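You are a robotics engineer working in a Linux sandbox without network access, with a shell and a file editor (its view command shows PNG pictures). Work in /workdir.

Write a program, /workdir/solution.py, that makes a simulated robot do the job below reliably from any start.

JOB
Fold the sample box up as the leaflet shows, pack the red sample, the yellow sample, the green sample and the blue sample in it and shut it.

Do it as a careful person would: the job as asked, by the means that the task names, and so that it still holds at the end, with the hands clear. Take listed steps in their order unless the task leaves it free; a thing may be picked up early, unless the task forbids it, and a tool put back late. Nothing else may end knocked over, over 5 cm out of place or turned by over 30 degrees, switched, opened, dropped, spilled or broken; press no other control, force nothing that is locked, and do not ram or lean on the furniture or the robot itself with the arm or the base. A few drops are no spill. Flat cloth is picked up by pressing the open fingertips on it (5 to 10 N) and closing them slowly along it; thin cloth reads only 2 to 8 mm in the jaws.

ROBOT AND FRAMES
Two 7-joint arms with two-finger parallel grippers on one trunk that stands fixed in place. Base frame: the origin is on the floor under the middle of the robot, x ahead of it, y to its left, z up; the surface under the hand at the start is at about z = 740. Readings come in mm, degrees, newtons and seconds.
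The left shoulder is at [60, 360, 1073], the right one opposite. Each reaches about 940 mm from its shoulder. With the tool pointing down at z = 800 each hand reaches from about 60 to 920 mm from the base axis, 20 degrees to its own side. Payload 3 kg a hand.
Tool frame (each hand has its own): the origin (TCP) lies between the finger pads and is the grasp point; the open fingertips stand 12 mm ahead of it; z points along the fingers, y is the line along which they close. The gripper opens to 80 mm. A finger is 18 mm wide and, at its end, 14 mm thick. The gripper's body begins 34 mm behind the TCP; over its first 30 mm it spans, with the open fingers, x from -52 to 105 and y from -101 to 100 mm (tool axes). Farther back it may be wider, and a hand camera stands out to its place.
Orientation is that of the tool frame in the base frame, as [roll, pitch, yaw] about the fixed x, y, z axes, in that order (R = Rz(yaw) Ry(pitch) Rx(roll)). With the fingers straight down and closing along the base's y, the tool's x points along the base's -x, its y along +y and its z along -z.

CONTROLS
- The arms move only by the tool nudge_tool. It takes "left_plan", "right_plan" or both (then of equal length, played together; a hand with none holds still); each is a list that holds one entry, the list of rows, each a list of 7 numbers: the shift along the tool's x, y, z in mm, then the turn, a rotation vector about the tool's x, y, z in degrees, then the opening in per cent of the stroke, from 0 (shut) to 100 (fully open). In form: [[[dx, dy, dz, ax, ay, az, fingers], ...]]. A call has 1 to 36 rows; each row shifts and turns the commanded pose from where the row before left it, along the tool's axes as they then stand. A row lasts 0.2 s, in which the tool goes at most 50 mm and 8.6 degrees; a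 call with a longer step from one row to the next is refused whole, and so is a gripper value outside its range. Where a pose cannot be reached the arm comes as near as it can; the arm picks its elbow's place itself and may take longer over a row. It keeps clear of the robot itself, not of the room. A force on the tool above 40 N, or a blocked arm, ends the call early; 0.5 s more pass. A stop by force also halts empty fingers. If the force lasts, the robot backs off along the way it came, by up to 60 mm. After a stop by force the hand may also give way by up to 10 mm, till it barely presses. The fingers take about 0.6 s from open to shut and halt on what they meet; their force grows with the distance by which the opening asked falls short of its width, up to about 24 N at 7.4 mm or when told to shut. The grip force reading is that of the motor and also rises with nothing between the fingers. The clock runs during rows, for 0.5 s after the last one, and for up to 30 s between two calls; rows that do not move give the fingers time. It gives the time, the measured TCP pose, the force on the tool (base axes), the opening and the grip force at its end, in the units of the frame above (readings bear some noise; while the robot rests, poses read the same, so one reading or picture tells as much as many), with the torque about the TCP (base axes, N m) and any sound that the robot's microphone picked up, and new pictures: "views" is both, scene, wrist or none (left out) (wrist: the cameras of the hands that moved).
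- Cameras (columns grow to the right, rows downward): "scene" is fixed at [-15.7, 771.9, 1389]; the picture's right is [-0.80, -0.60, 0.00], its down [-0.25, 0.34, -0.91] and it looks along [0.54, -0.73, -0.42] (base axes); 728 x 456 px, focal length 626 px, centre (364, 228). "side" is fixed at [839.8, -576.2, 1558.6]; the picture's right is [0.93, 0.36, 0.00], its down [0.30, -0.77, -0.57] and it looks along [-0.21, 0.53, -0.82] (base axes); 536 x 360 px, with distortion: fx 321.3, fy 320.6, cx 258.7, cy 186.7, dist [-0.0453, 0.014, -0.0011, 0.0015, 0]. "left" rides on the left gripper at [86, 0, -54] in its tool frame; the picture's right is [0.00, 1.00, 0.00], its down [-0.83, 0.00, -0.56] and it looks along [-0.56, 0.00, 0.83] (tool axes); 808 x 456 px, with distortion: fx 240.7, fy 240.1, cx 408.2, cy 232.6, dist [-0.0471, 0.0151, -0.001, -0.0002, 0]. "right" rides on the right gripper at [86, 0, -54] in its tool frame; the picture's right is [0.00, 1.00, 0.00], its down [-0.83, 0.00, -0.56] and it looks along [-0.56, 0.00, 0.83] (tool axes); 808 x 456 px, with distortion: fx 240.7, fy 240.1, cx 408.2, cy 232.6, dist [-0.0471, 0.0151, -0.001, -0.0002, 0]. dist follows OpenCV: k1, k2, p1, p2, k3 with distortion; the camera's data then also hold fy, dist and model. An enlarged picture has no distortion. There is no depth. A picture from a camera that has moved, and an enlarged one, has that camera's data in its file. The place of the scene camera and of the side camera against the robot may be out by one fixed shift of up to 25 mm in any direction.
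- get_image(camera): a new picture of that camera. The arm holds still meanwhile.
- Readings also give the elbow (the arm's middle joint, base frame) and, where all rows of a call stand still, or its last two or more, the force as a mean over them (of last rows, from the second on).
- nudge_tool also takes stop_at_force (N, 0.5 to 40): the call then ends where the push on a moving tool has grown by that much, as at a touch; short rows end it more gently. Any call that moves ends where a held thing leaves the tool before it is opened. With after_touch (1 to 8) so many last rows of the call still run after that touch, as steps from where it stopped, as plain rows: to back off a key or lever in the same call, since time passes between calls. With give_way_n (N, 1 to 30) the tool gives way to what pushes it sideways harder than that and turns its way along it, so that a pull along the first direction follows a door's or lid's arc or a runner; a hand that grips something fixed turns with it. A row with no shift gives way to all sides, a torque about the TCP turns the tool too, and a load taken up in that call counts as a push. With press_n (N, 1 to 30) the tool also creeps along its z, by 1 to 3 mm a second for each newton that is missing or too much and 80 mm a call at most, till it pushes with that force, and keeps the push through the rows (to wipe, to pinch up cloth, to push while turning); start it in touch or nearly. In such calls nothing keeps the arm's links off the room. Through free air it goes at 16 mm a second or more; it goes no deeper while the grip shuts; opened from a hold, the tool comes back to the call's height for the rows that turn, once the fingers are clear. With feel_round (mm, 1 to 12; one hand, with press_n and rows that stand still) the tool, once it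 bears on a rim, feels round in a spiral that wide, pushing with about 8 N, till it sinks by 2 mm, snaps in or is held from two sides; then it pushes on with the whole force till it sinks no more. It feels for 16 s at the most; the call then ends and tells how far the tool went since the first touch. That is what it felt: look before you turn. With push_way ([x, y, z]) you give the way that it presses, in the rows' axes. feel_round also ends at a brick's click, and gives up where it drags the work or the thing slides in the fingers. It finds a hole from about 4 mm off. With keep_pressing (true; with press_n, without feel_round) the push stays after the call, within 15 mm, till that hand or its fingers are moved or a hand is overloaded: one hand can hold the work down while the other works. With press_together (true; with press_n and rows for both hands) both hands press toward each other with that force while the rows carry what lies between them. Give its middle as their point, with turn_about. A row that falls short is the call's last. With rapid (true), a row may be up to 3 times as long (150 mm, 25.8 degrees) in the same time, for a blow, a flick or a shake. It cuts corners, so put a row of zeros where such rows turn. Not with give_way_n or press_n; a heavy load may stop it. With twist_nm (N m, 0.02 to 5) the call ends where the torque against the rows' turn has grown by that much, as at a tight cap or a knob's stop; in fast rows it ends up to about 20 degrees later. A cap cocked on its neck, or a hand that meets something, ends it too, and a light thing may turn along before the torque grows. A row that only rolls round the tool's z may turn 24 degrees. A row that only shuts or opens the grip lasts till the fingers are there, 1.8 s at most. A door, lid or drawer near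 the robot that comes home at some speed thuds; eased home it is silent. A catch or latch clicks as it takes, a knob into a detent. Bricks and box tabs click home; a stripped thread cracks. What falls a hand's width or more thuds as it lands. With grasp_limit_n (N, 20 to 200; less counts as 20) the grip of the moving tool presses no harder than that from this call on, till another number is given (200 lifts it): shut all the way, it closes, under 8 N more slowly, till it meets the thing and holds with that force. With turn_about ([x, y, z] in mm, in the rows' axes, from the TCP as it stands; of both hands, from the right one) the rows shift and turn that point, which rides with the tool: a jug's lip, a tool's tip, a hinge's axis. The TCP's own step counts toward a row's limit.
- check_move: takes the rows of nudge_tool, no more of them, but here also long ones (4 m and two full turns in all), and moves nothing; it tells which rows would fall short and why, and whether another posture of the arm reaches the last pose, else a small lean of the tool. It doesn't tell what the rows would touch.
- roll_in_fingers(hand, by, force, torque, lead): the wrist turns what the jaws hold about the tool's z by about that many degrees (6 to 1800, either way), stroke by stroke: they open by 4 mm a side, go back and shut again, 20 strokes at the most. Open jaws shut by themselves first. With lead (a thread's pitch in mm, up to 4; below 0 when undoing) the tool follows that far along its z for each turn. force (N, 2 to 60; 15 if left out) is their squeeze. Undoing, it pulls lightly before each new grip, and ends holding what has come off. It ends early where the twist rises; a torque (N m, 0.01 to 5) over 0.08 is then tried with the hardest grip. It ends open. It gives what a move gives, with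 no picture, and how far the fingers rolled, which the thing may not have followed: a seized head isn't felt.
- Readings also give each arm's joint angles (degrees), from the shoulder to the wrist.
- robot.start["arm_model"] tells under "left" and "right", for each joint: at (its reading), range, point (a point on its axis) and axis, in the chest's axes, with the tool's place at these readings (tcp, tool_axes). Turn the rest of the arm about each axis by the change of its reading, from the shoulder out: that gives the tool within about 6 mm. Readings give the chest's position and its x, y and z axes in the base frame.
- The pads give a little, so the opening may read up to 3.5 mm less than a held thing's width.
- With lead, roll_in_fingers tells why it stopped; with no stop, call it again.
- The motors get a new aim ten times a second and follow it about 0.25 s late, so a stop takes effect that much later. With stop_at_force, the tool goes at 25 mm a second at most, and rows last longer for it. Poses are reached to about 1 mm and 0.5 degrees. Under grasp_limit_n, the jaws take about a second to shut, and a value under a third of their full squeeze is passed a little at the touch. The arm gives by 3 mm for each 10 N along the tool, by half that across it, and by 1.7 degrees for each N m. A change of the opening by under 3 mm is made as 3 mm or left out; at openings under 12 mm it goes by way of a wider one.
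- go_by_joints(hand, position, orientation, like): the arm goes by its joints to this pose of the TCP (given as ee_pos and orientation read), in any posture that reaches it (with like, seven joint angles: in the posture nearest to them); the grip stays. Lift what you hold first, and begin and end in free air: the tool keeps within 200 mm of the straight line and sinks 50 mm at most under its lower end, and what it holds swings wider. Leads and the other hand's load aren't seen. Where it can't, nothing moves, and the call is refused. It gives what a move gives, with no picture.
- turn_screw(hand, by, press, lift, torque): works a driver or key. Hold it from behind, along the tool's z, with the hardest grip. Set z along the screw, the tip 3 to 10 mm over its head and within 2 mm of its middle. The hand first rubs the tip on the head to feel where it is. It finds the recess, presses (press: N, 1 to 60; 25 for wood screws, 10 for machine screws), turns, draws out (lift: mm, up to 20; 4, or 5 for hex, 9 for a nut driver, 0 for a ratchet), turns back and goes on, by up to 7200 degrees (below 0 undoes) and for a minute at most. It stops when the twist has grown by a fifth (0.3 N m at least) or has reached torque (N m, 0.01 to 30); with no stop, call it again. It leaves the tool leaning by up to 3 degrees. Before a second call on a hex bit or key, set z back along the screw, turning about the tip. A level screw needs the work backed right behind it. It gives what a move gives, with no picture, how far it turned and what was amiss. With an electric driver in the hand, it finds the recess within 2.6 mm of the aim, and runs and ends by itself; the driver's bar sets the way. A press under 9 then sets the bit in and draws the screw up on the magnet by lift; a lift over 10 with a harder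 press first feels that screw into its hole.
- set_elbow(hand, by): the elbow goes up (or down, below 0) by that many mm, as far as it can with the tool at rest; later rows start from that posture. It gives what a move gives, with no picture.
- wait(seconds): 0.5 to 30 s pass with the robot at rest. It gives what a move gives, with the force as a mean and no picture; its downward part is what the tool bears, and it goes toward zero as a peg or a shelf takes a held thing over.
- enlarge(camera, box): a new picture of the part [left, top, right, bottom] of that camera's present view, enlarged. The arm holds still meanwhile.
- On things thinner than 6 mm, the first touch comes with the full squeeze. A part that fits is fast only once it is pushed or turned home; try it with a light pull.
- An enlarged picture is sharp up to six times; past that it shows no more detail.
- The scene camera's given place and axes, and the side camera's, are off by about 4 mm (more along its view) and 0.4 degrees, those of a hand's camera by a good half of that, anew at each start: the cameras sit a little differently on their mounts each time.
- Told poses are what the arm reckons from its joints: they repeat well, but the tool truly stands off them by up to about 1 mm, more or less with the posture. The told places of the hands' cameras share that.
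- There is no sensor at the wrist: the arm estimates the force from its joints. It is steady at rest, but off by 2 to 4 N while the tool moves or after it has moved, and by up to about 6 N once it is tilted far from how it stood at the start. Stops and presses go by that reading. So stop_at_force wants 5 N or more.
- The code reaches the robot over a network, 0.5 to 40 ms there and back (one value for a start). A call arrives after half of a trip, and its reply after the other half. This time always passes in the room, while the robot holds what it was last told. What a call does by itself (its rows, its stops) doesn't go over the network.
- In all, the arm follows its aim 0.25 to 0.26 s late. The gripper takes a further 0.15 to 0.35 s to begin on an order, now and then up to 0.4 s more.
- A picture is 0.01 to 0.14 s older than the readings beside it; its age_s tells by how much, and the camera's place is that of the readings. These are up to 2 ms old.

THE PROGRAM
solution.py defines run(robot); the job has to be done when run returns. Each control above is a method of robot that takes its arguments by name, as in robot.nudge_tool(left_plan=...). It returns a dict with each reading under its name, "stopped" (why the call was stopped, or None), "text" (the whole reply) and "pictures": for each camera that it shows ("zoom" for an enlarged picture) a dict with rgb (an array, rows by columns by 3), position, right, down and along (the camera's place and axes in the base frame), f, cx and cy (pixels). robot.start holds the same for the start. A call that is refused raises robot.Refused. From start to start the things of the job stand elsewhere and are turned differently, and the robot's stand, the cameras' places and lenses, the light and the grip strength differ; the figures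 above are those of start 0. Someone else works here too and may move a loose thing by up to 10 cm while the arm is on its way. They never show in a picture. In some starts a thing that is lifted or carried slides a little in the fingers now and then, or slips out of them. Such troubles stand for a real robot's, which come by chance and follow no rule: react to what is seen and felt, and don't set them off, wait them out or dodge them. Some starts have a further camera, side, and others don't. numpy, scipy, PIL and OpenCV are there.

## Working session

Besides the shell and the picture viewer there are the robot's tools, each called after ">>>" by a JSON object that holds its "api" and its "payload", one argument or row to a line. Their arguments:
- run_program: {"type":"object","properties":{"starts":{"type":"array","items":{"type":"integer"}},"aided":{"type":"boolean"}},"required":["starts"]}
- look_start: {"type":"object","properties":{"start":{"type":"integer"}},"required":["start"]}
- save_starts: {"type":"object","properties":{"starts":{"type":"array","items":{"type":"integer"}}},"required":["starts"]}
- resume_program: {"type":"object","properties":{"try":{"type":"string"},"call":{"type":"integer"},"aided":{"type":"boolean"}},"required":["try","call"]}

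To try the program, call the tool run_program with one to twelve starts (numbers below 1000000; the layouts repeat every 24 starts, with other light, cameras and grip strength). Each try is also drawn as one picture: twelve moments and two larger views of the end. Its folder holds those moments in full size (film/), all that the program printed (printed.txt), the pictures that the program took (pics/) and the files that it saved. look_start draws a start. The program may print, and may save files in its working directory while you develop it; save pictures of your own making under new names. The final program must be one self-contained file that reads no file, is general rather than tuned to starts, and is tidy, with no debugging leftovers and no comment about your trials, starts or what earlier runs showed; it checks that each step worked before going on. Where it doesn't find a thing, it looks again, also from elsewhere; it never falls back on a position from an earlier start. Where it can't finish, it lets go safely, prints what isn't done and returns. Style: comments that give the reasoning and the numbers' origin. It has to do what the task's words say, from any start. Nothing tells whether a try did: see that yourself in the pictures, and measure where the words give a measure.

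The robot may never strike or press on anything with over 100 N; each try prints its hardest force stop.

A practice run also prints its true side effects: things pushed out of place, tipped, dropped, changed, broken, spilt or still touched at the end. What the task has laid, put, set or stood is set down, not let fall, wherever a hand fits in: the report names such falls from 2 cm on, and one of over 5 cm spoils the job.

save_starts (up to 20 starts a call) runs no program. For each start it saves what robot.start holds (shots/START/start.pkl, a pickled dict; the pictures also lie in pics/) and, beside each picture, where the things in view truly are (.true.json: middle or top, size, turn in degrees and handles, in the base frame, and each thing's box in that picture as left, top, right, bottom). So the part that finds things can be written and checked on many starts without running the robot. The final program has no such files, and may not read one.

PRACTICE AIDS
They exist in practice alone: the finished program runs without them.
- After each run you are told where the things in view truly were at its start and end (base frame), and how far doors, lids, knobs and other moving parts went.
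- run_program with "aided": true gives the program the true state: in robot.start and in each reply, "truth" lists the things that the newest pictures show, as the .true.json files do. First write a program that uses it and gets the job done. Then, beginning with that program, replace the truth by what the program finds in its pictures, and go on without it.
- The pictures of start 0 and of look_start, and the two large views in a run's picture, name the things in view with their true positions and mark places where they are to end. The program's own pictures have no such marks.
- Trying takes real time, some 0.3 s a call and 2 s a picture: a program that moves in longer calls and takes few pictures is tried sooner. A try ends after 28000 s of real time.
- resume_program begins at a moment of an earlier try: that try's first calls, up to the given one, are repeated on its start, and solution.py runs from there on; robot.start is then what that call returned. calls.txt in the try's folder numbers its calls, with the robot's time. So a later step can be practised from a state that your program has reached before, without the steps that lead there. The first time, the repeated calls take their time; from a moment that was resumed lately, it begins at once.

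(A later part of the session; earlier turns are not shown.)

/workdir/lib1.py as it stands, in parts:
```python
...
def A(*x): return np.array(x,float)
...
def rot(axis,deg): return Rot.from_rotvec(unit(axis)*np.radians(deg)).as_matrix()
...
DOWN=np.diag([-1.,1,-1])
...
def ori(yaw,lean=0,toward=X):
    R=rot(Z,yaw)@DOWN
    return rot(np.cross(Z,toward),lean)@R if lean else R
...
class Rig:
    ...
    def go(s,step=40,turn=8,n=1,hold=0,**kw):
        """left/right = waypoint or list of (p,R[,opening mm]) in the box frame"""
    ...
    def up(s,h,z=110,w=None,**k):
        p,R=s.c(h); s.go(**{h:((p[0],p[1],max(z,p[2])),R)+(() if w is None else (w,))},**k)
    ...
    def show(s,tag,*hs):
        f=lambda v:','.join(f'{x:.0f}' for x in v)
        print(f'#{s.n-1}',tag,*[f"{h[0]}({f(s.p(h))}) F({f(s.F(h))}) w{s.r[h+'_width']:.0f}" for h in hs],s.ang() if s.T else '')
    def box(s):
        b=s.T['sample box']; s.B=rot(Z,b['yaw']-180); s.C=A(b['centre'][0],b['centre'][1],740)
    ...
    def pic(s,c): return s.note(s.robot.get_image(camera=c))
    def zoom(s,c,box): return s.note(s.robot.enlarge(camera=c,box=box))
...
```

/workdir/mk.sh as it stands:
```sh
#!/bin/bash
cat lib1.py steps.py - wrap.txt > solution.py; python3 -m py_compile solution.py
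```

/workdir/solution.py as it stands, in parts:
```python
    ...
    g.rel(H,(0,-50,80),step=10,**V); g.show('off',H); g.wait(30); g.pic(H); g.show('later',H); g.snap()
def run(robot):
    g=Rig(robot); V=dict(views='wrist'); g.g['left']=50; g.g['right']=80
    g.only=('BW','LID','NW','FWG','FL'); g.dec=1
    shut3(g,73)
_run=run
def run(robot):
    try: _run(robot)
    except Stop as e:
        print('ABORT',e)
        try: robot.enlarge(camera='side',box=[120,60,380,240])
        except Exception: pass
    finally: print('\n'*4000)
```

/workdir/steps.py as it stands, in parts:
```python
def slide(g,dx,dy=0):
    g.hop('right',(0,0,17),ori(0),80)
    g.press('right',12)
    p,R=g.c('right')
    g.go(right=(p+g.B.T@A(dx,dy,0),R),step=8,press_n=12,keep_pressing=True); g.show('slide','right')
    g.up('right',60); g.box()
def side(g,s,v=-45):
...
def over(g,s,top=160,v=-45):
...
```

View /workdir/v/t.png

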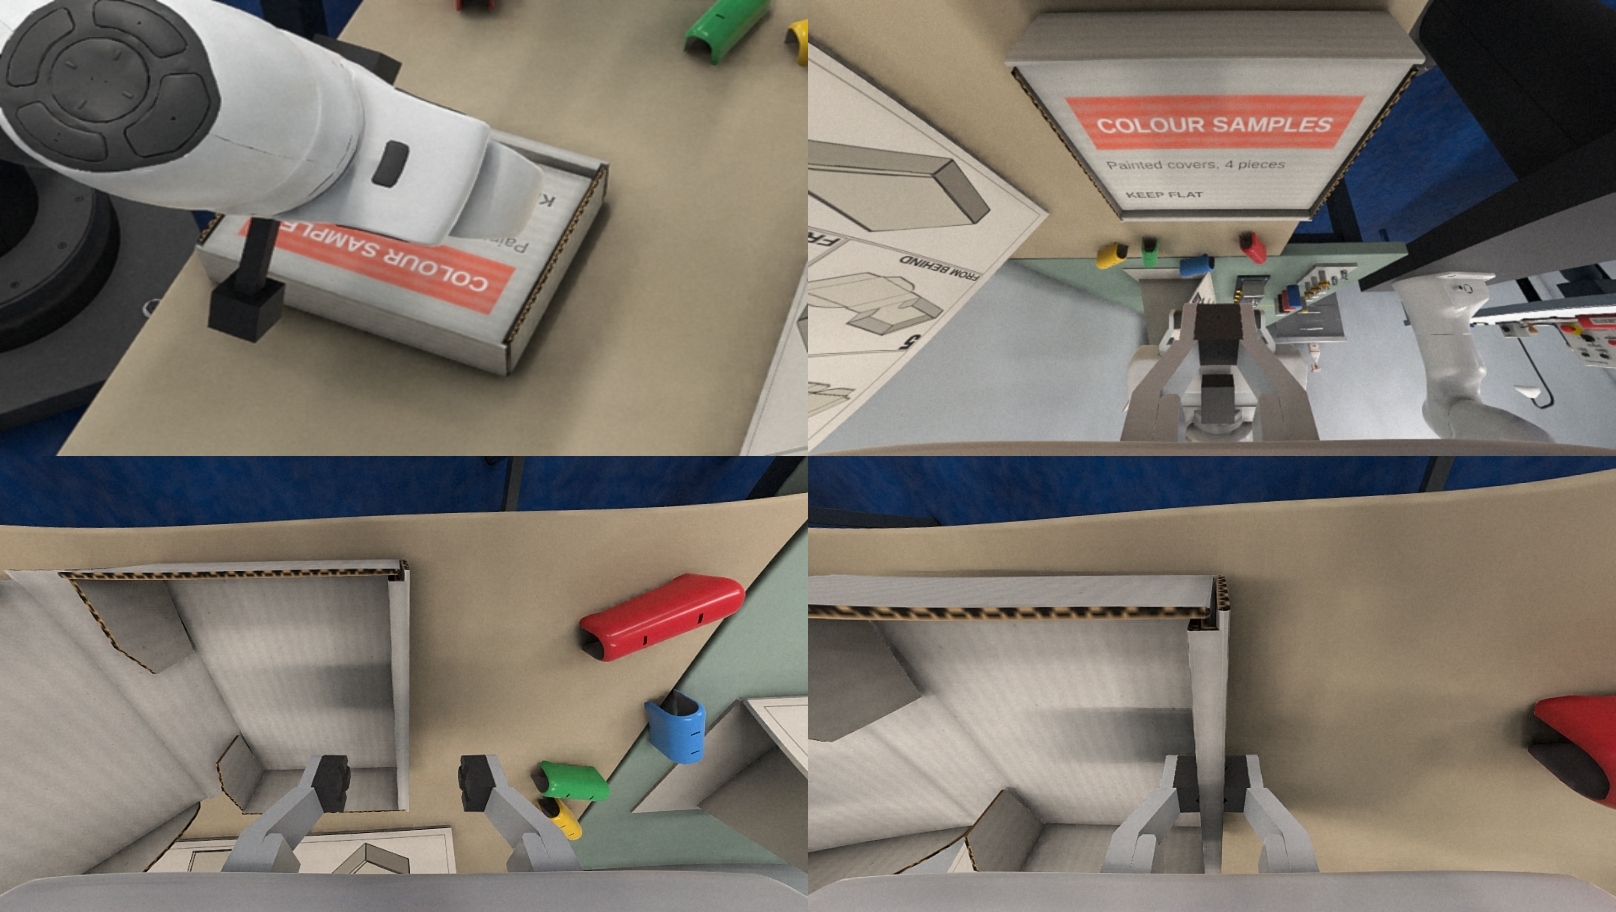

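```bash
cd /workdir; for r in 021 033 034 035 036 041 042 045 046 051 052; do echo "=== $r"; python3 - <<E
s=open('runs/${r}_start0/solution.py').read()
i=s.rindex('\ndef run(robot):',0,s.rindex('_run=run'))
print(s[i+1:s.rindex('_run=run')].rstrip())
E
done
```

```text
=== 021
def run(robot):
    g=Rig(robot)
    slide(g,-68)
    side(g,1); side(g,-1)
    g.go(left=((-50,200,200),ori(-60)),right=((0,-200,200),ori(60)))
    g.show('end'); g.snap()
=== 033
def run(robot):
    g=Rig(robot)
    over(g,1); over(g,-1)
    holdat(g,'left',0,145,ori(-90,8,Y),80)
    ear(g,1,-1,'right',trace=1); ear(g,-1,-1,'right')
    g.up('left',100); holdat(g,'right',0,-150,ori(90),80)
    ear(g,1,1,'left'); ear(g,-1,1,'left')
=== 034
def run(robot):
    g=Rig(robot); V=dict(views='wrist')
    ear(g,1,1,'left',a0=-20,top=150,hold=1); ear(g,-1,1,'left',a0=-25,top=150,hold=1)
    g.up('right',100); g.hop('left',(0,220,90),ori(0),0); holdat(g,'right',0,-5,ori(90),80,N=26); g.box()
    R=ori(0); f=lambda dv,z:((50,71.5+dv+13.2,z+12.0),R)
    g.hop('left',*f(104,0),0,z=60); g.show('down','left')
    k=dict(press_n=12,push_way=g.way('left',-Y),keep_pressing=True,views='wrist')
    g.go(left=(None,None),hold=6,**k); g.show('push','left')
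    p=g.c('left')[0]
    g.go(left=[(p+A(0,-np.interp(a,[0,12,20,30,40,48],[0,4,9,17,31,46]),97*cs(a)[1]),None) for a in range(2,49,2)],hold=10,**k); g.show('arc','left','right')
    p=g.c('left')[0]
    g.go(left=[(p+A(0,15,5),None),(p+A(0,70,5),None)],step=10,views='wrist'); g.show('off','left'); g.sync('left')
    g.up('right',100); holdat(g,'right',0,-125,ori(90),80); g.box()
    R=ori(0); w=34; f=lambda v,z,w=w:((0,v+13.2+w/2,z+12),R,w)
    g.hop('left',*f(174,12),z=100)
    for fw,ph in ((11,22),(22,40),(32,50),(45,55),(60,58),(75,60),(84,64),(85,78),(86,93)):
        if fw+ph<90: v,z=iwpt(fw,ph,43.2); z-=8
        else: v,z=iwpt(fw,ph,35)
        g.go(left=f(v,z),step=5,**V); g.show(f'{fw} {ph}','left')
    for ph in (105,120,135,150,165,178):
        v,z=iwpt(89,ph,np.interp(ph,[93,135,180],[23,27,30])); w=max(74-v,8)
        g.go(left=((0,v+w/2,z+12),R,w),step=5,hold=2,**V); g.show(f'{ph}','left')
    g.go(left=(None,None,0),hold=4,**V); g.show('shut','left')
    print(g.r['left_gripper_force'])
    g.go(left=(None,None,24)); g.show('open','left'); g.up('left',100,**V); g.show('off','left')
=== 035
def run(robot):
    g=Rig(robot); V=dict(views='wrist')
    g.rel('right',(0,0,-4),step=3); g.show('hold','right')
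    R=ori(0); f=lambda dv,z:((0,71.5+dv+13.2,z+12.0),R)
    g.hop('left',*f(101,0),0,z=90); g.show('down','left')
    k=dict(press_n=12,push_way=g.way('left',-Y),keep_pressing=True,views='wrist')
    g.go(left=(None,None),hold=6,**k); g.show('push','left')
    p=g.c('left')[0]
    g.go(left=[(p+47*A(0,cs(a)[0]-1,cs(a)[1]),None) for a in range(3,64,3)],hold=10,**k); g.show('arc','left','right')
    p=g.c('left')[0]
    g.go(left=[(p+A(0,5,15),None),(p+A(0,60,15),None)],step=10,views='wrist'); g.show('off','left'); g.sync('left'); g.box()
    R=ori(0); w=34; f=lambda v,z,w=w:((0,v+13.2+w/2,z+12),R,w)
    g.hop('left',*f(174,6),z=60)
    for fw,ph in ((0,28),(11,35),(22,45),(32,52),(45,55),(60,58),(75,60),(84,64),(85,78),(86,93)):
        if fw+ph<90: v,z=iwpt(fw,ph,43.2); z-=12
        else: v,z=iwpt(fw,ph,33)
        g.go(left=f(v,z),step=5,**V); g.show(f'{fw} {ph}','left')
    for ph in (105,120,135,150,165,178):
        v,z=iwpt(89,ph,np.interp(ph,[93,135,180],[23,27,30])); w=max(74-v,8)
        g.go(left=((0,v+w/2,z+12),R,w),step=5,hold=2,**V); g.show(f'{ph}','left')
    g.go(left=(None,None,0),hold=4,**V); g.show('shut','left')
    print(g.r['left_gripper_force'])
    g.go(left=(None,None,24)); g.show('open','left'); g.up('left',100,**V); g.show('off','left')
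=== 036
def run(robot):
    g=Rig(robot); V=dict(views='wrist')
    g.up('right',100); holdat(g,'right',0,-45,ori(90),80,N=28); g.box()
    R=ori(0); w=80; f=lambda v,z:((0,v+13.2+w/2,z+12),R,w)
    def c(fw,ph):
        if fw+ph<90: v,z=iwpt(fw,ph,43.2); return v,z-min(12,z-2)
        return iwpt(fw,ph,33)
    g.hop('left',*f(174,4),z=60)
    for fw,ph in ((0,28),(11,32),(22,38),(32,45),(45,50),(60,55),(72,55)):
        g.go(left=f(*c(fw,ph)),step=5,**V); g.show(f'{fw} {ph}','left')
    g.wait(5)
    g.go(left=[f(*c(60,50)),f(150,80)],step=10,**V); g.show('off','left')
    g.up('right',100); holdat(g,'right',0,-125,ori(90),80); g.box()
    w=34
    g.go(left=f(150,66))
    for fw,ph in ((45,40),(52,55),(62,65),(72,70),(80,72),(85,78),(86,93)):
        g.go(left=f(*c(fw,ph)),step=5,**V); g.show(f'{fw} {ph}','left')
    for ph in (105,120,135,150,165,178):
        v,z=iwpt(89,ph,np.interp(ph,[93,135,180],[23,27,30])); w=max(74-v,8)
        g.go(left=((0,v+w/2,z+12),R,w),step=5,hold=2,**V); g.show(f'{ph}','left')
    g.go(left=(None,None,0),hold=4,**V); g.show('shut','left')
    print(g.r['left_gripper_force'])
    g.go(left=(None,None,24)); g.show('open','left'); g.up('left',100,**V); g.show('off','left')
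=== 041
def run(robot):
    g=Rig(robot); V=dict(views='wrist'); R=ori(0); w=38
    f=lambda v,z:((0,v+13.2+w/2,z+12),R,w)
    g.go(left=f(150,72))
    for q in ((110,72),(92,76),(75,76),(62,72),(54,66),(50,60),(48,54),(47,48)):
        g.go(left=f(*q),step=5,**V); g.show(f'{q}','left')
    for v,z,o in ((59,44,88),(56,40,84),(54,35,80),(54,29,77),(56,23,75),(59,18,74),(62,16,74),(65,15,73.5)):
        for i in range(3):
            r=g.go(left=((0,(v+o)/2,z+12),R,o-v),step=3,hold=3,**V)
            if not r['stopped']: break
        g.show(f'{v} {z}','left')
    g.go(left=(None,None,0),hold=4,**V); g.show('shut','left')
    g.go(left=(None,None,50),hold=3,**V); g.show('open','left'); g.up('left',100,**V); g.show('off','left')
=== 042
def run(robot):
    g=Rig(robot); V=dict(views='wrist'); R=ori(0)
    for v,z,o in ((44,26,76),(34,22,76),(34,16,76),(38,13,75),(44,12,74),(50,11,74),(56,11,73.5),(62,11,73.5),(68,11,73.5)):
        for i in range(3):
            r=g.go(left=((0,(v+o)/2,z+12),R,o-v),step=3,hold=3,**V)
            if not r['stopped']: break
        g.show(f'{v} {z}','left')
    g.go(left=(None,None,0),hold=4,**V); g.show('shut','left')
    g.go(left=(None,None,50),hold=3,**V); g.show('open','left'); g.up('left',100,**V); g.show('off','left')
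=== 045
def run(robot):
    g=Rig(robot); V=dict(views='wrist'); R=ori(0); g.g['left']=0; g.dec=1; g.only=('FW','WT','IW')
    g.rel('left',(0,0,-5),step=3,hold=10,**V); g.show('down','left')
    for w in (3,6):
        g.go(left=(None,None,w),hold=10,**V); g.show(f'w{w}','left'); print(g.r['left_gripper_force'],g.r['left_width'],g.r['left_ee_pos'])
    for i in range(3):
        g.rel('left',(0,0,-3),step=3,hold=5,**V); g.show(f'{i}','left')
        if g.F('left')[2]>26: break
    g.go(left=(None,None,0),hold=10,**V); g.show(f'w0','left')
    g.go(left=(None,None,9),hold=10,**V); g.show(f'w9','left')
    g.go(left=(None,None,50),hold=3,**V); g.show('open','left'); g.up('left',100,**V); g.show('off','left')
    g.wait(20); g.pic('left'); g.show('later','left')
=== 046
def run(robot):
    g=Rig(robot); V=dict(views='wrist'); g.g['left']=0; g.g['right']=80; g.dec=1
    g.only=('FW','WT','IW','NS','FS','NBE','FBE')
    g.hop('left',(0,68,63),ori(0),0,z=90,**V); g.show('above','left')
    for i in range(5):
        g.rel('left',(0,0,-3),step=3,hold=2,**V); g.show(f'{i}','left')
        if g.F('left')[2]>25: break
    g.up('left',100,**V); g.show('off','left')
    g.up('right',150); g.box()
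    g.only=('BW','LID','NW','FL','NBE','FBE'); g.dec=0
    g.go(right=((-200,-196,170),ori(90),40))
    holdat(g,'left',0,20,ori(-90),80)
    p,R=wingpose(-1,0,0,r=110)
    g.go(right=(p+150*Z,R,40)); g.show('horiz','right'); print(g.r['right_joint angles'])
    g.go(right=(p,R,40),step=20,**V); g.show('low','right'); print(g.r['right_joint angles'],g.r['right_elbow'])
    g.go(right=(*wingpose(-1,0,0),40),step=10,**V); g.show('in','right')
    g.go(right=(None,None,0),hold=4,**V); g.show('shut','right')
    b0=0
    for be in (15,45,75,90):
        g.go(right=[wingpose(-1,b,0) for b in np.linspace(b0,be,6)[1:]],step=12,**V); g.show(f'be{be}','right'); b0=be
    print(g.r['right_joint angles'])
    g.wait(8); g.snap()
    g.go(right=[wingpose(-1,b,0) for b in np.linspace(90,60,6)[1:]],step=12,**V); g.show(f'be60','right')
    g.go(right=(None,None,60),hold=4,**V); g.show('open','right')
    g.go(right=wingpose(-1,60,0,r=90),step=15,**V); g.show('out','right')
=== 051
def run(robot):
    g=Rig(robot); V=dict(views='wrist'); g.g['left']=0; g.g['right']=80
    g.only=('BW','LID','NW','FWG','FL','FW')
    tilt_bw(g); g.pic('right'); g.box()
    holdat(g,'left',0,20,ori(-90),80,N=34,z=100); g.pic('right'); g.box(); g.show('',)
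    fold(g,'FWG',35,b2=45)
=== 052
def run(robot):
    g=Rig(robot); V=dict(views='wrist'); g.g['left']=80; g.g['right']=60
    g.only=('BW','LID','NW','FWG','FL')
    bend(g,'FWG'); bend(g,'NW'); bend(g,'FL',ga=90,b2=0,lay=True); g.box()
    holdat(g,'left',0,-20,ori(-90),80,N=48,z=60); g.pic('right'); g.box()
    flatten(g,'FL'); g.box(); flatten(g,'NW'); g.box(); flatten(g,'FWG')
```

```bash
cd /workdir; for r in 035 036 041 045 046; do echo "=== $r"; grep -v '^\s*$' runs/${r}_start0/printed.txt | cut -c1-170; done
```

```text
=== 035
#1 hold r(-0,-150,15) F(-5,-3,22) w80 NS84 NFE82 NBE81 FBE82 |608,-167,1 y178 t0
#3 down l(-1,186,12) F(-1,0,-0) w0 NBE81 FBE82 |608,-167,1 y178 t0
#4 push l(0,179,12) F(-1,11,2) w0 NBE81 FBE82 |608,-167,1 y177 t0
#5 arc l(1,151,57) F(-2,8,5) w0 r(1,-151,15) F(-3,-5,21) w80 NFE82 FFE80 NBE81 FBE82 WT51 IW14 |609,-168,1 y177 t0
#6 off l(-0,209,70) F(1,0,-1) w0 NBE81 FBE82 WT21 IW-1 |609,-168,1 y177 t0
#9 0 28 l(1,194,22) F(-2,5,0) w33 NBE81 FBE82 WT22 IW1 |609,-168,1 y177 t0
#10 11 35 l(1,184,43) F(-1,3,-1) w33 NBE81 FBE82 FW5 WT34 IW5 BW1 |609,-168,1 y177 t1
#11 22 45 l(1,167,62) F(-1,4,-1) w33 NBE81 FBE82 FW10 WT46 IW9 BW2 |609,-168,3 y177 t2
#12 32 52 l(1,150,73) F(-1,4,0) w33 NFE82 FFE80 NBE81 FBE82 FW13 WT61 IW11 BW3 |609,-168,5 y177 t3
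#13 45 55 l(1,132,84) F(-2,6,-1) w33 NFE82 FFE80 NBE81 FBE82 FW13 WT80 IW11 BW5 LID1 |609,-168,10 y177 t7
#14 60 58 l(1,112,88) F(-0,6,-1) w33 NFE82 FFE80 NBE81 FBE82 FW13 WT108 IW10 BW8 LID4 |609,-169,17 y177 t11
#15 75 60 l(1,89,86) F(2,3,-0) w34 NFE82 FFE80 NBE81 FBE82 FW1 WT56 |609,-168,1 y177 t0
#16 84 64 l(1,76,81) F(-0,2,-1) w34 NFE82 FFE80 NBE81 FBE82 FW1 WT56 |609,-168,1 y177 t0
#17 85 78 l(1,71,73) F(-1,1,-1) w34 NFE82 FFE80 NBE81 FBE82 FW1 WT56 |609,-168,1 y177 t0
#18 86 93 l(1,68,63) F(-2,1,0) w34 NFE82 FFE80 NBE81 FBE82 FW1 WT56 |609,-168,1 y177 t0
#19 105 l(1,60,56) F(-1,0,-1) w31 NFE82 FFE80 NBE81 FBE82 FW1 WT56 |609,-168,1 y177 t0
#20 120 l(0,59,47) F(-0,0,0) w31 NFE82 FFE80 NBE81 FBE82 FW1 WT56 |609,-168,1 y177 t0
#21 135 l(1,61,41) F(-0,-0,-0) w28 NFE82 FFE80 NBE81 FBE82 FW1 WT56 |609,-168,1 y177 t0
#22 150 l(1,63,35) F(0,-0,-0) w23 NFE82 FFE80 NBE81 FBE82 FW1 WT56 |609,-168,1 y177 t0
#23 165 l(1,66,32) F(-0,-0,-1) w17 NFE82 FFE80 NBE81 FBE82 FW1 WT56 |609,-168,1 y177 t0
#24 178 l(1,70,29) F(0,-0,-1) w11 NFE82 FFE80 NBE81 FBE82 FW1 WT56 |609,-168,1 y177 t0
#25 shut l(0,70,29) F(1,-0,-2) w0 NFE82 FFE80 NBE81 FBE82 FW1 WT56 |609,-168,1 y177 t0
18.6
#26 open l(1,70,29) F(0,1,-2) w24 NFE82 FFE80 NBE81 FBE82 FW1 WT56 |609,-168,1 y177 t0
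#27 off l(1,69,99) F(0,2,-1) w24 NFE82 FFE80 NBE81 FBE82 FW1 WT56 |609,-168,1 y177 t0
=== 036
#4 hold r(0,-45,15) F(-8,-3,21) w80 NS84 FS82 NFE82 FFE80 NBE81 FBE82 WT21 IW-1 |609,-167,0 y177 t0
#7 0 28 l(0,216,22) F(-1,4,-1) w79 NS84 FS82 NFE82 FFE80 NBE81 FBE82 WT22 |609,-167,0 y177 t0
#8 11 32 l(1,207,42) F(1,3,-2) w80 NS84 FS82 NFE82 FFE80 NBE81 FBE82 FW7 WT33 IW4 |609,-167,0 y177 t0
#9 22 38 l(-0,193,60) F(-1,3,-3) w79 NS84 FS82 NFE82 FFE80 NBE81 FBE82 FW14 WT41 IW7 |610,-167,0 y177 t0
#10 32 45 l(0,177,73) F(0,4,-0) w79 NS84 FS82 NFE82 FFE80 NBE81 FBE82 FW26 WT46 IW9 |610,-167,0 y177 t0
#11 45 50 l(0,157,85) F(1,4,-1) w79 NS84 FS82 NFE82 FFE80 NBE81 FBE82 FW43 WT44 IW9 |610,-167,0 y177 t0
#12 60 55 l(0,133,91) F(-0,4,0) w79 NS83 FS81 NFE84 FFE82 NBE81 FBE82 FW59 WT46 IW9 |610,-167,0 y177 t0
#13 72 55 l(1,117,91) F(1,3,0) w80 NS83 FS81 NFE86 FFE86 NBE81 FBE82 FW72 WT45 IW9 |610,-167,0 y177 t0
#15 off l(0,202,92) F(0,-0,-3) w80 NS83 FS81 NFE82 FFE80 NBE81 FBE82 FW39 WT23 IW1 |610,-167,0 y178 t0
#19 hold r(1,-125,15) F(-6,-3,16) w80 NBE81 FBE82 FW39 WT23 IW1 |610,-167,1 y178 t0
#21 45 40 l(-0,141,82) F(0,2,0) w33 NFE82 FFE80 NBE81 FBE82 FW50 WT28 IW3 |610,-167,1 y178 t0
#22 52 55 l(0,122,87) F(1,3,-1) w33 NFE84 FFE83 NBE81 FBE82 FW62 WT31 IW3 |610,-167,1 y178 t0
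#23 62 65 l(0,103,88) F(1,3,1) w33 NFE86 FFE86 NBE81 FBE82 FW72 WT39 IW6 |610,-167,1 y178 t0
#24 72 70 l(-0,87,84) F(1,1,5) w33 NFE88 FFE88 NBE81 FBE82 FW82 WT43 IW7 |610,-167,0 y178 t0
#25 80 72 l(-0,77,81) F(1,2,5) w33 NFE95 FFE96 NBE81 FBE82 FW90 WT44 IW8 |610,-167,1 y178 t0
#26 85 78 l(-0,71,75) F(-1,5,5) w33 NFE102 FFE99 NBE81 FBE82 FW92 WT50 IW13 |610,-167,0 y178 t0
#27 86 93 l(0,68,66) F(-3,7,6) w33 NFE100 FFE99 NBE81 FBE82 FW92 WT49 IW35 |610,-167,0 y178 t0
#28 105 l(2,61,63) F(-3,10,14) w32 FS83 NFE100 FFE99 NBE81 FBE82 FW92 WT50 IW42 |610,-167,0 y177 t0
#29 120 l(3,59,57) F(-1,5,14) w33 FS83 NFE98 FFE96 NBE81 FBE82 FW91 WT43 IW64 |610,-167,0 y177 t0
#30 135 l(1,59,45) F(0,0,4) w28 NS85 NFE92 FFE92 NBE81 FBE82 FW90 WT52 IW81 |610,-167,0 y178 t0
#31 STOP l(0,61,40) F(-2,1,0) w25 NS86 NFE90 FFE90 NBE81 FBE82 FW89 WT51 IW95 |610,-167,0 y178 t0
ABORT stopped in row 4 (left hand): the held thing left the tool; the commanded pose is now the measured one
=== 041
#2 (110, 72) l(-0,142,84) F(1,3,0) w37 NFE82 FFE80 NBE81 FBE82 FW50 WT29 IW3 |610,-167,1 y178 t0
#3 (92, 76) l(0,125,88) F(1,3,-0) w37 NFE84 FFE83 NBE81 FBE82 FW61 WT30 IW3 |610,-167,1 y178 t0
#4 (75, 76) l(-0,107,89) F(1,3,2) w37 NFE86 FFE85 NBE81 FBE82 FW71 WT36 IW5 |610,-167,1 y178 t0
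#5 (62, 72) l(-0,95,86) F(-0,2,4) w37 NFE87 FFE87 NBE81 FBE82 FW77 WT43 IW7 |610,-167,0 y178 t0
#6 (54, 66) l(-0,86,81) F(1,2,5) w37 NFE88 FFE88 NBE81 FBE82 FW81 WT51 IW10 |610,-167,0 y178 t0
#7 (50, 60) l(-0,82,75) F(-1,2,5) w38 NFE88 FFE89 NBE81 FBE82 FW81 WT62 IW11 |610,-167,0 y178 t0
#8 (48, 54) l(-0,79,69) F(-1,2,6) w38 NFE89 FFE90 NBE81 FBE82 FW80 WT72 IW12 |610,-167,0 y178 t0
#9 (47, 48) l(-0,78,63) F(-1,1,5) w38 NFE88 FFE90 NBE81 FBE82 FW80 WT84 IW12 |610,-167,0 y178 t0
#10 59 44 l(-0,73,60) F(-2,3,6) w28 NFE91 FFE91 NBE81 FBE82 FW80 WT92 IW10 |610,-167,0 y178 t0
#11 56 40 l(0,70,58) F(-5,5,11) w28 NS90 NFE92 FFE92 NBE81 FBE82 FW82 WT95 IW10 |610,-167,0 y178 t0
#12 54 35 l(1,66,56) F(-5,5,15) w24 FS91 NFE94 FFE94 NBE81 FBE82 FW85 WT94 IW14 |610,-167,0 y178 t0
#13 54 29 l(1,64,53) F(-5,5,20) w24 FS92 NFE94 FFE94 NBE81 FBE82 FW87 WT94 IW22 |610,-167,0 y178 t0
#14 56 23 l(1,64,40) F(1,-1,5) w20 FS92 NFE90 FFE90 NBE81 FBE82 FW88 WT92 IW60 |610,-167,0 y178 t0
#15 59 18 l(1,65,38) F(-1,0,9) w18 FS92 NFE90 FFE90 NBE81 FBE82 FW89 WT97 IW61 |610,-167,0 y178 t0
#16 62 16 l(1,65,37) F(-1,-2,12) w18 FS92 NFE90 FFE90 NBE81 FBE82 FW89 WT97 IW61 |610,-167,0 y178 t0
#17 65 15 l(1,65,37) F(0,-3,13) w18 FS92 NFE90 FFE90 NBE81 FBE82 FW89 WT97 IW61 |610,-167,0 y178 t0
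#18 shut l(1,65,37) F(0,-3,13) w18 FS92 NFE90 FFE90 NBE81 FBE82 FW89 WT97 IW61 |610,-167,0 y178 t0
#19 open l(0,65,38) F(-1,-0,0) w51 NS90 NFE89 FFE89 NBE81 FBE82 FW86 WT86 IW46 |610,-167,1 y178 t0
#20 off l(-0,69,100) F(-0,-0,-1) w50 NFE86 FFE85 NBE81 FBE82 FW51 WT56 IW34 |610,-167,1 y178 t0
=== 045
#1 down l(-1,68,16) F(-5,-3,7) w9 FW89.9 WT71.0 IW109.1 |610,-164,1 y178 t0
#2 w3 l(-1,68,16) F(-0,-1,-1) w9 FW89.9 WT71.3 IW108.9 |610,-164,1 y178 t0
23.9 9.3 [611.3, -96.0, 756.3]
#3 w6 l(-1,68,16) F(0,-1,-2) w9 FW89.9 WT71.3 IW108.8 |610,-164,1 y178 t0
9.4 9.3 [611.3, -96.1, 756.4]
#4 0 l(-1,68,15) F(-6,2,11) w9 FW89.8 WT77.7 IW102.6 |610,-164,0 y178 t0
#5 1 l(-1,68,15) F(-9,4,16) w9 FW89.7 WT78.3 IW102.1 |611,-164,0 y178 t0
#6 2 l(-0,68,15) F(-11,6,22) w9 FW89.6 WT78.9 IW101.5 |611,-165,0 y178 t0
#7 w0 l(-1,68,15) F(-9,4,21) w9 FW89.7 WT78.9 IW101.5 |611,-165,0 y178 t0
#8 w9 l(-0,68,15) F(-1,0,-1) w9 FW89.6 WT78.7 IW101.7 |611,-165,1 y178 t0
#9 open l(-0,67,15) F(-2,0,-0) w49 FW89.5 WT78.7 IW100.2 |611,-165,0 y178 t0
#10 off l(-1,70,100) F(0,1,0) w49 FW89.5 WT78.7 IW100.2 |611,-165,1 y178 t0
#12 later l(-1,70,100) F(0,1,-0) w49 FW89.5 WT78.7 IW100.2 |611,-165,1 y178 t0
=== 046
#2 above l(-0,69,63) F(-1,0,-0) w0 NS90.5 NBE81.1 FBE82.1 FW89.5 WT78.7 IW100.2 |611,-165,1 y178 t0
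#3 0 l(-0,69,61) F(-1,-0,2) w0 NS90.5 NBE81.1 FBE82.1 FW89.5 WT80.1 IW98.9 |611,-165,1 y178 t0
  SOUND ['heard: click, click']
#4 1 l(-0,68,61) F(-2,1,8) w0 NS90.5 NBE81.1 FBE82.1 FW89.7 WT80.6 IW98.4 |611,-165,1 y178 t0
#5 2 l(-0,68,61) F(-4,1,12) w0 NS90.5 NBE81.1 FBE82.1 FW90.6 WT80.7 IW98.3 |611,-165,0 y178 t0
#6 3 l(-0,67,60) F(-6,2,18) w0 NS90.5 NBE81.1 FBE82.1 FW90.6 WT84.8 IW94.2 |611,-165,0 y178 t0
#7 4 l(-0,67,60) F(-7,3,21) w0 NS90.5 NBE81.1 FBE82.1 FW90.6 WT86.7 IW92.4 |611,-165,0 y178 t0
#8 off l(-1,68,100) F(-0,0,-1) w0 NBE81.1 FBE82.1 FW89.3 WT86.7 IW92.3 |610,-164,1 y178 t0
#13 hold l(1,20,15) F(-0,5,11) w80 NBE81 FBE82 |611,-165,0 y178 t0
  TXT ["right hand out of reach, approached as far as the arm can: row 7 (row 7: the arm would meet the robot's body; short by 1.0 mm and 7.0 degrees)"]
ABORT off right 4 44
```

```bash
cd /workdir; for r in 042 021 033 034; do echo "=== $r"; grep -v '^\s*$' runs/${r}_start0/printed.txt | cut -c1-150 | head -32; done; head -3 runs/042_start0/calls.txt; grep -c . runs/042_start0/calls.txt
```

```text
=== 042
#1 44 26 l(-1,61,31) F(0,1,2) w32 NS91 NFE90 FFE90 NBE81 FBE82 FW88 WT97 IW50 |610,-167,1 y178 t0
#2 34 22 l(-1,57,27) F(0,-0,-0) w43 NS91 NFE90 FFE90 NBE81 FBE82 FW88 WT92 IW46 |610,-167,1 y178 t0
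#3 34 16 l(-1,57,22) F(-1,-1,0) w43 NS91 NFE90 FFE90 NBE81 FBE82 FW87 WT90 IW48 |610,-167,1 y178 t0
#4 38 13 l(-1,57,18) F(0,-2,0) w38 NS91 NFE90 FFE90 NBE81 FBE82 FW88 WT90 IW53 |610,-167,1 y178 t0
#5 44 12 l(-1,58,17) F(1,-5,-1) w31 NS91 NFE90 FFE90 NBE81 FBE82 FW88 WT90 IW60 LID1 |610,-166,2 y178 t1
#6 50 11 l(-1,62,16) F(-1,-5,-0) w25 NS91 NFE90 FFE90 NBE81 FBE82 FW89 WT93 IW67 |610,-166,1 y178 t0
#7 56 11 l(-2,64,17) F(-2,-6,0) w21 NS91 NFE90 FFE90 NBE81 FBE82 FW88 WT86 IW77 BW1 |610,-166,1 y178 t1
#8 62 11 l(-1,67,17) F(-1,-6,-0) w15 NS91 NFE90 FFE90 NBE81 FBE82 FW89 WT73 IW98 |611,-165,1 y178 t1
#9 68 11 l(-1,71,16) F(-1,-4,-1) w9 NS91 NFE90 FFE90 NBE81 FBE82 FW90 WT70 IW110 |610,-164,1 y178 t0
#10 shut l(-1,71,16) F(-2,-6,-0) w9 NS91 NFE90 FFE90 NBE81 FBE82 FW90 WT70 IW110 |610,-164,1 y178 t0
#11 open l(-1,71,16) F(-2,1,-1) w50 NS91 NFE90 FFE90 NBE81 FBE82 FW90 WT70 IW108 |610,-164,1 y178 t0
#12 off l(-1,72,93) F(-0,2,-2) w50 NFE90 FFE90 NBE81 FBE82 FW90 WT70 IW108 |610,-164,1 y178 t0
=== 021
#4 slide r(-64,-5,15) F(6,-3,11) w80  |601,-165,0 y177 t0
#10 hold l(-19,44,17) F(-8,4,23) w80  |602,-165,0 y177 t0
#11 edge r(152,-46,13) F(0,-1,10) w0  |602,-165,0 y177 t0
#12 push r(149,-46,13) F(11,-2,8) w0 l(-20,44,17) F(-8,4,22) w80  |602,-165,0 y177 t0
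#13 arc r(123,-48,51) F(7,-5,6) w0 l(-20,43,17) F(-8,4,22) w80 FS62 |600,-166,0 y176 t0
#14 off r(155,-43,13) F(-2,-2,3) w0 FS30 |601,-166,0 y177 t0
#15 90 r(100,-43,41) F(6,-2,-5) w0 FS99 |600,-166,1 y176 t0
#16 over r(78,-43,39) F(10,-2,-2) w0 FS135 FFE-2 FBE-2 |600,-167,0 y176 t0
#17 held r(78,-43,38) F(8,-2,-1) w0 FS137 FFE-5 FBE-5 |600,-167,0 y176 t0
#18 off r(120,-42,78) F(0,-1,-2) w0 FS81 FFE-1 FBE-1 |600,-167,0 y176 t0
#24 hold l(21,45,17) F(-6,3,23) w80 FS81 FFE-1 |602,-167,0 y176 t0
#25 edge r(-159,-44,12) F(-2,-1,-0) w0 FS81 FFE-1 |602,-167,0 y176 t0
#26 push r(-146,-45,11) F(-9,-2,3) w0 l(22,48,17) F(-1,2,20) w80 FS81 NFE1 FFE-1 |604,-167,1 y177 t0
#27 arc r(-104,-44,51) F(-3,-2,3) w0 l(23,48,17) F(2,2,22) w80 NS85 FS81 NFE1 FFE-1 |606,-167,0 y177 t0
#28 off r(-160,-46,17) F(-0,-1,-1) w0 NS41 FS81 NFE1 FFE-1 |606,-167,0 y177 t0
#29 90 r(-104,-45,46) F(-3,1,-5) w0 NS86 FS81 NFE1 FFE-1 |606,-167,0 y177 t0
#30 over r(-80,-44,42) F(-6,-1,-3) w0 NS126 FS81 NFE1 FFE-1 |606,-167,0 y177 t0
#31 held r(-80,-44,42) F(-5,-1,-3) w0 NS126 FS81 NFE1 FFE-1 |606,-167,0 y177 t0
#32 off r(-124,-45,82) F(1,-2,-2) w0 NS74 FS81 NFE1 FFE-1 FBE-1 |606,-167,0 y177 t0
  !! off left 15.2 0.5 chest axes: [[1.0, 0.0, -0.0002], [0.0, 1.0, 0.0], [0.0002, 0.0, 1.0]]
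#34 end NFE1 FBE-1 |606,-167,1 y177 t0
=== 033
#5 hold l(-21,45,16) F(-2,2,12) w80 NS74 FS81 NFE1 FFE-1 FBE-1 |606,-167,0 y177 t0
#6 130 r(85,-45,42) F(2,-3,1) w0 NS74 FS129 NFE1 FFE-1 FBE-1 |606,-167,0 y177 t0
#7 over r(78,-45,35) F(7,-3,12) w0 NS74 FS142 NFE1 FFE-13 FBE-13 |606,-167,0 y177 t0
#8 held r(76,-46,33) F(5,-3,10) w0 NS74 FS146 NFE1 FFE-27 FBE-27 |606,-167,0 y177 t0
#9 off r(129,-46,94) F(0,-3,-2) w0 NS74 FS86 NFE1 FFE-12 FBE-12 |606,-167,0 y177 t0
#15 hold l(23,45,16) F(-4,2,10) w80 NS74 FS86 NFE1 FFE-12 |606,-167,0 y177 t0
#16 130 r(-84,-45,42) F(-2,1,3) w0 NS127 FS86 NFE1 FFE-12 |607,-167,0 y177 t0
#17 over r(-76,-45,33) F(-9,-1,13) w0 NS143 FS86 NFE-17 FFE-12 NBE-17 |607,-167,0 y177 t0
#18 held r(-74,-45,32) F(-6,-1,10) w0 NS148 FS86 NFE-35 FFE-12 NBE-35 |607,-167,0 y178 t0
#19 off r(-130,-45,93) F(2,-1,-1) w0 NS88 FS86 NFE-16 FFE-12 NBE-16 FBE-12 |607,-167,0 y178 t0
#23 hold l(1,145,16) F(-4,2,13) w80 NS88 FS86 NFE-16 FFE-12 NBE-16 |607,-167,1 y178 t0
#25 at r(101,-44,19) F(0,0,-4) w80 NS88 FS86 NFE-16 FFE-12 FBE-12 |607,-167,1 y178 t0
#26 a-15 r(89,-66,19) F(-0,0,-3) w80 FS86 NFE-16 FFE-12 FBE-12 |607,-167,1 y178 t0
#27 a0 r(80,-68,18) F(0,-0,-1) w80 FS86 NFE-16 FFE-12 FBE1 |607,-167,1 y178 t0
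#28 a15 r(70,-67,19) F(1,-1,-3) w80 FS87 NFE-16 FFE-12 FBE17 |607,-167,1 y178 t0
#29 a30 r(61,-63,18) F(1,-1,-2) w80 FS90 NFE-16 FFE-12 FBE30 |607,-167,1 y178 t0
#30 a60 r(46,-50,19) F(1,-1,-1) w80 NS88 FS90 NFE-16 FFE-12 FBE60 |607,-167,1 y178 t0
#31 a90 r(26,-40,18) F(1,-0,-2) w80 NS88 FS89 NFE-16 FFE-12 NBE-16 FBE90 |607,-167,1 y178 t0
#32 a120 r(30,-21,19) F(-1,-1,-2) w80 NS88 FS86 NFE-16 FFE-12 NBE-16 FBE120 |607,-167,1 y178 t0
#33 a140 r(38,-10,18) F(-0,-2,-2) w80 NS88 FS83 NFE-16 FFE-12 NBE-16 FBE140 |607,-167,1 y178 t0
#36 off r(45,-51,90) F(-0,-2,-1) w80 NS88 FS82 NFE-16 FFE-12 NBE-16 FBE82 |607,-167,1 y178 t0
#38 at r(-100,-45,19) F(-2,-2,-1) w80 NS88 NFE-16 FFE-12 NBE-16 |607,-167,1 y178 t0
#39 turned r(-38,-11,19) F(2,-2,-1) w80 NS86 FS82 NFE-16 FFE-12 NBE138 FBE82 |607,-167,1 y178 t0
#42 off r(-47,-50,90) F(-1,-1,-0) w80 NS86 FS82 NFE-16 FFE-12 NBE81 FBE82 |607,-167,1 y178 t0
#46 hold r(1,-150,15) F(-4,-4,13) w80 NBE81 FBE82 |607,-167,1 y178 t0
  TXT ['left hand out of reach, approached as far as the arm can: row 10 (row 10: the arm is stretched; short by 6.0 mm and 2.0 degrees)']
ABORT off left 51 2
=== 034
#2 at l(97,63,18) F(-0,2,-1) w80 FS82 FFE-12 NBE81 FBE82 |607,-167,1 y178 t0
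#3 turned l(44,6,19) F(-0,1,-0) w80 FS82 FFE148 NBE81 FBE82 |607,-167,1 y178 t0
#6 off l(47,50,89) F(0,-1,-2) w80 FS82 FFE80 NBE81 FBE82 |607,-167,1 y178 t0
#8 at l(-100,62,18) F(-0,1,-0) w80 NS86 NFE-16 NBE81 FBE82 |607,-167,1 y178 t0
#9 turned l(-44,7,19) F(0,2,-1) w80 NS84 NFE151 NBE81 FBE82 |608,-167,1 y178 t0
#12 off l(-47,51,89) F(-1,1,-3) w80 NS84 NFE82 NBE81 FBE82 |608,-167,1 y178 t0
#18 hold r(1,-5,15) F(-6,-2,19) w80 NS84 FS82 NFE82 FFE80 NBE81 FBE82 |608,-167,0 y177 t0
#20 down l(50,188,12) F(-1,1,1) w0 NS84 FS82 NFE82 FFE80 NBE81 FBE82 |608,-167,0 y178 t0
#21 push l(51,182,12) F(0,12,2) w0 NS84 FS82 NFE82 FFE80 NBE81 FBE82 |609,-167,0 y177 t0
  TXT ["left hand out of reach, approached as far as the arm can: row 31 (row 31: the arm would meet the robot's body; short by 0.0 mm and 0.0 degrees
#22 arc l(51,127,82) F(-1,12,-5) w0 r(1,-7,15) F(-4,-7,20) w80 NS84 FS82 NFE82 FFE80 NBE81 FBE82 WT9 IW-1 |609,-168,0 y177 t0
#23 off l(50,192,90) F(-0,0,-1) w0 NS84 FS82 NFE82 FFE80 NBE81 FBE82 WT9 IW-1 |609,-168,0 y177 t0
#27 hold r(1,-125,15) F(-2,-4,13) w79 FFE80 NBE81 FBE82 WT9 IW-1 |609,-167,1 y177 t0
#30 11 22 l(1,189,39) F(-2,2,-2) w34 FFE80 NBE81 FBE82 WT9 IW-1 |609,-167,1 y177 t0
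#31 22 40 l(-0,170,65) F(-1,-0,-2) w34 FFE80 NBE81 FBE82 WT9 IW-1 |609,-167,1 y177 t0
#32 32 50 l(0,150,77) F(-0,1,0) w34 NFE82 FFE80 NBE81 FBE82 WT9 IW-1 |609,-167,1 y177 t0
#33 45 55 l(0,130,85) F(-0,1,-2) w34 NFE82 FFE80 NBE81 FBE82 WT9 IW-1 |609,-167,1 y177 t0
#34 60 58 l(-0,108,89) F(1,1,-2) w34 NFE82 FFE80 NBE81 FBE82 WT9 IW-1 |609,-167,1 y177 t0
#35 75 60 l(0,88,87) F(-1,0,-4) w34 NFE82 FFE80 NBE81 FBE82 WT9 IW-1 |609,-167,1 y177 t0
#36 84 64 l(1,74,82) F(0,1,-3) w34 NFE82 FFE80 NBE81 FBE82 WT9 IW-1 |609,-167,1 y177 t0
#37 85 78 l(0,69,73) F(1,0,-2) w34 NFE82 FFE80 NBE81 FBE82 WT9 IW-1 |609,-167,1 y177 t0
#38 86 93 l(1,65,62) F(0,1,0) w34 NFE82 FFE80 NBE81 FBE82 WT9 IW-1 |609,-167,1 y177 t0
#39 105 l(1,59,55) F(1,2,-0) w31 NS84 NFE82 FFE80 NBE81 FBE82 WT9 IW-1 |609,-167,1 y177 t0
#40 120 l(1,60,47) F(1,2,1) w31 FS82 NFE82 FFE80 NBE81 FBE82 WT9 IW-1 |609,-167,1 y177 t0
#41 135 l(1,61,40) F(1,1,0) w28 NS84 NFE82 FFE80 NBE81 FBE82 WT9 IW-1 |609,-167,1 y177 t0
#42 150 l(0,63,35) F(1,1,0) w23 NS84 NFE82 FFE80 NBE81 FBE82 WT9 IW-1 |609,-167,1 y177 t0
#43 165 l(0,66,31) F(1,1,-0) w17 NS84 NFE82 FFE80 NBE81 FBE82 WT9 IW-1 |609,-167,1 y177 t0
#44 178 l(1,69,28) F(1,1,-0) w11 NS84 NFE82 FFE80 NBE81 FBE82 WT9 IW-1 |609,-167,1 y177 t0
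#45 shut l(1,70,28) F(1,0,-0) w0 FS82 NFE82 FFE80 NBE81 FBE82 WT9 IW-1 |609,-167,1 y177 t0
18.8
#46 open l(1,70,29) F(0,0,-1) w24 NS84 NFE82 FFE80 NBE81 FBE82 WT9 IW-1 |609,-167,1 y177 t0
#47 off l(0,70,98) F(0,1,-2) w24 NFE82 FFE80 NBE81 FBE82 WT9 IW-1 |609,-167,1 y177 t0
1 2.2 s nudge_tool
2 3.3 s nudge_tool
3 4.8 s nudge_tool
144
```

```bash
cd /workdir; cat > all.sh <<'E'
#!/bin/bash
# prints the printed.txt of all starts of the newest run
n=$(ls -d runs/* | sort -V | tail -1 | sed 's/_start.*//')
for d in $(ls -d ${n}_start* | sort -V); do echo "== $d"; grep -v '^\s*$' $d/printed.txt | grep -E "${2:-.}" | cut -c1-${1:-200}; done
E
chmod +x all.sh; ./mk.sh <<'E'
def run(robot):
    g=Rig(robot); V=dict(views='wrist'); g.dec=1
    slide(g,(605-g.C[0])*1.2,(-170-g.C[1])*1.2); g.pic('right'); g.box()
    side(g,1); g.pic('right'); g.show('')
    over(g,1)
    # the samples, close up
    t=g.T['red sample']; p=g.B.T@(A(*t['centre'])-g.C)
    g.up('right',200); g.go(right=((0,-250,250),ori(45)))
    R=rot(Y,34)@DOWN
    g.go(left=(p-R@A(86,0,-54)+A(0,0,190),g.B.T@R)); g.pic('left'); g.zoom('left',[330,188,486,276])
E
```

```text
(no output)
```

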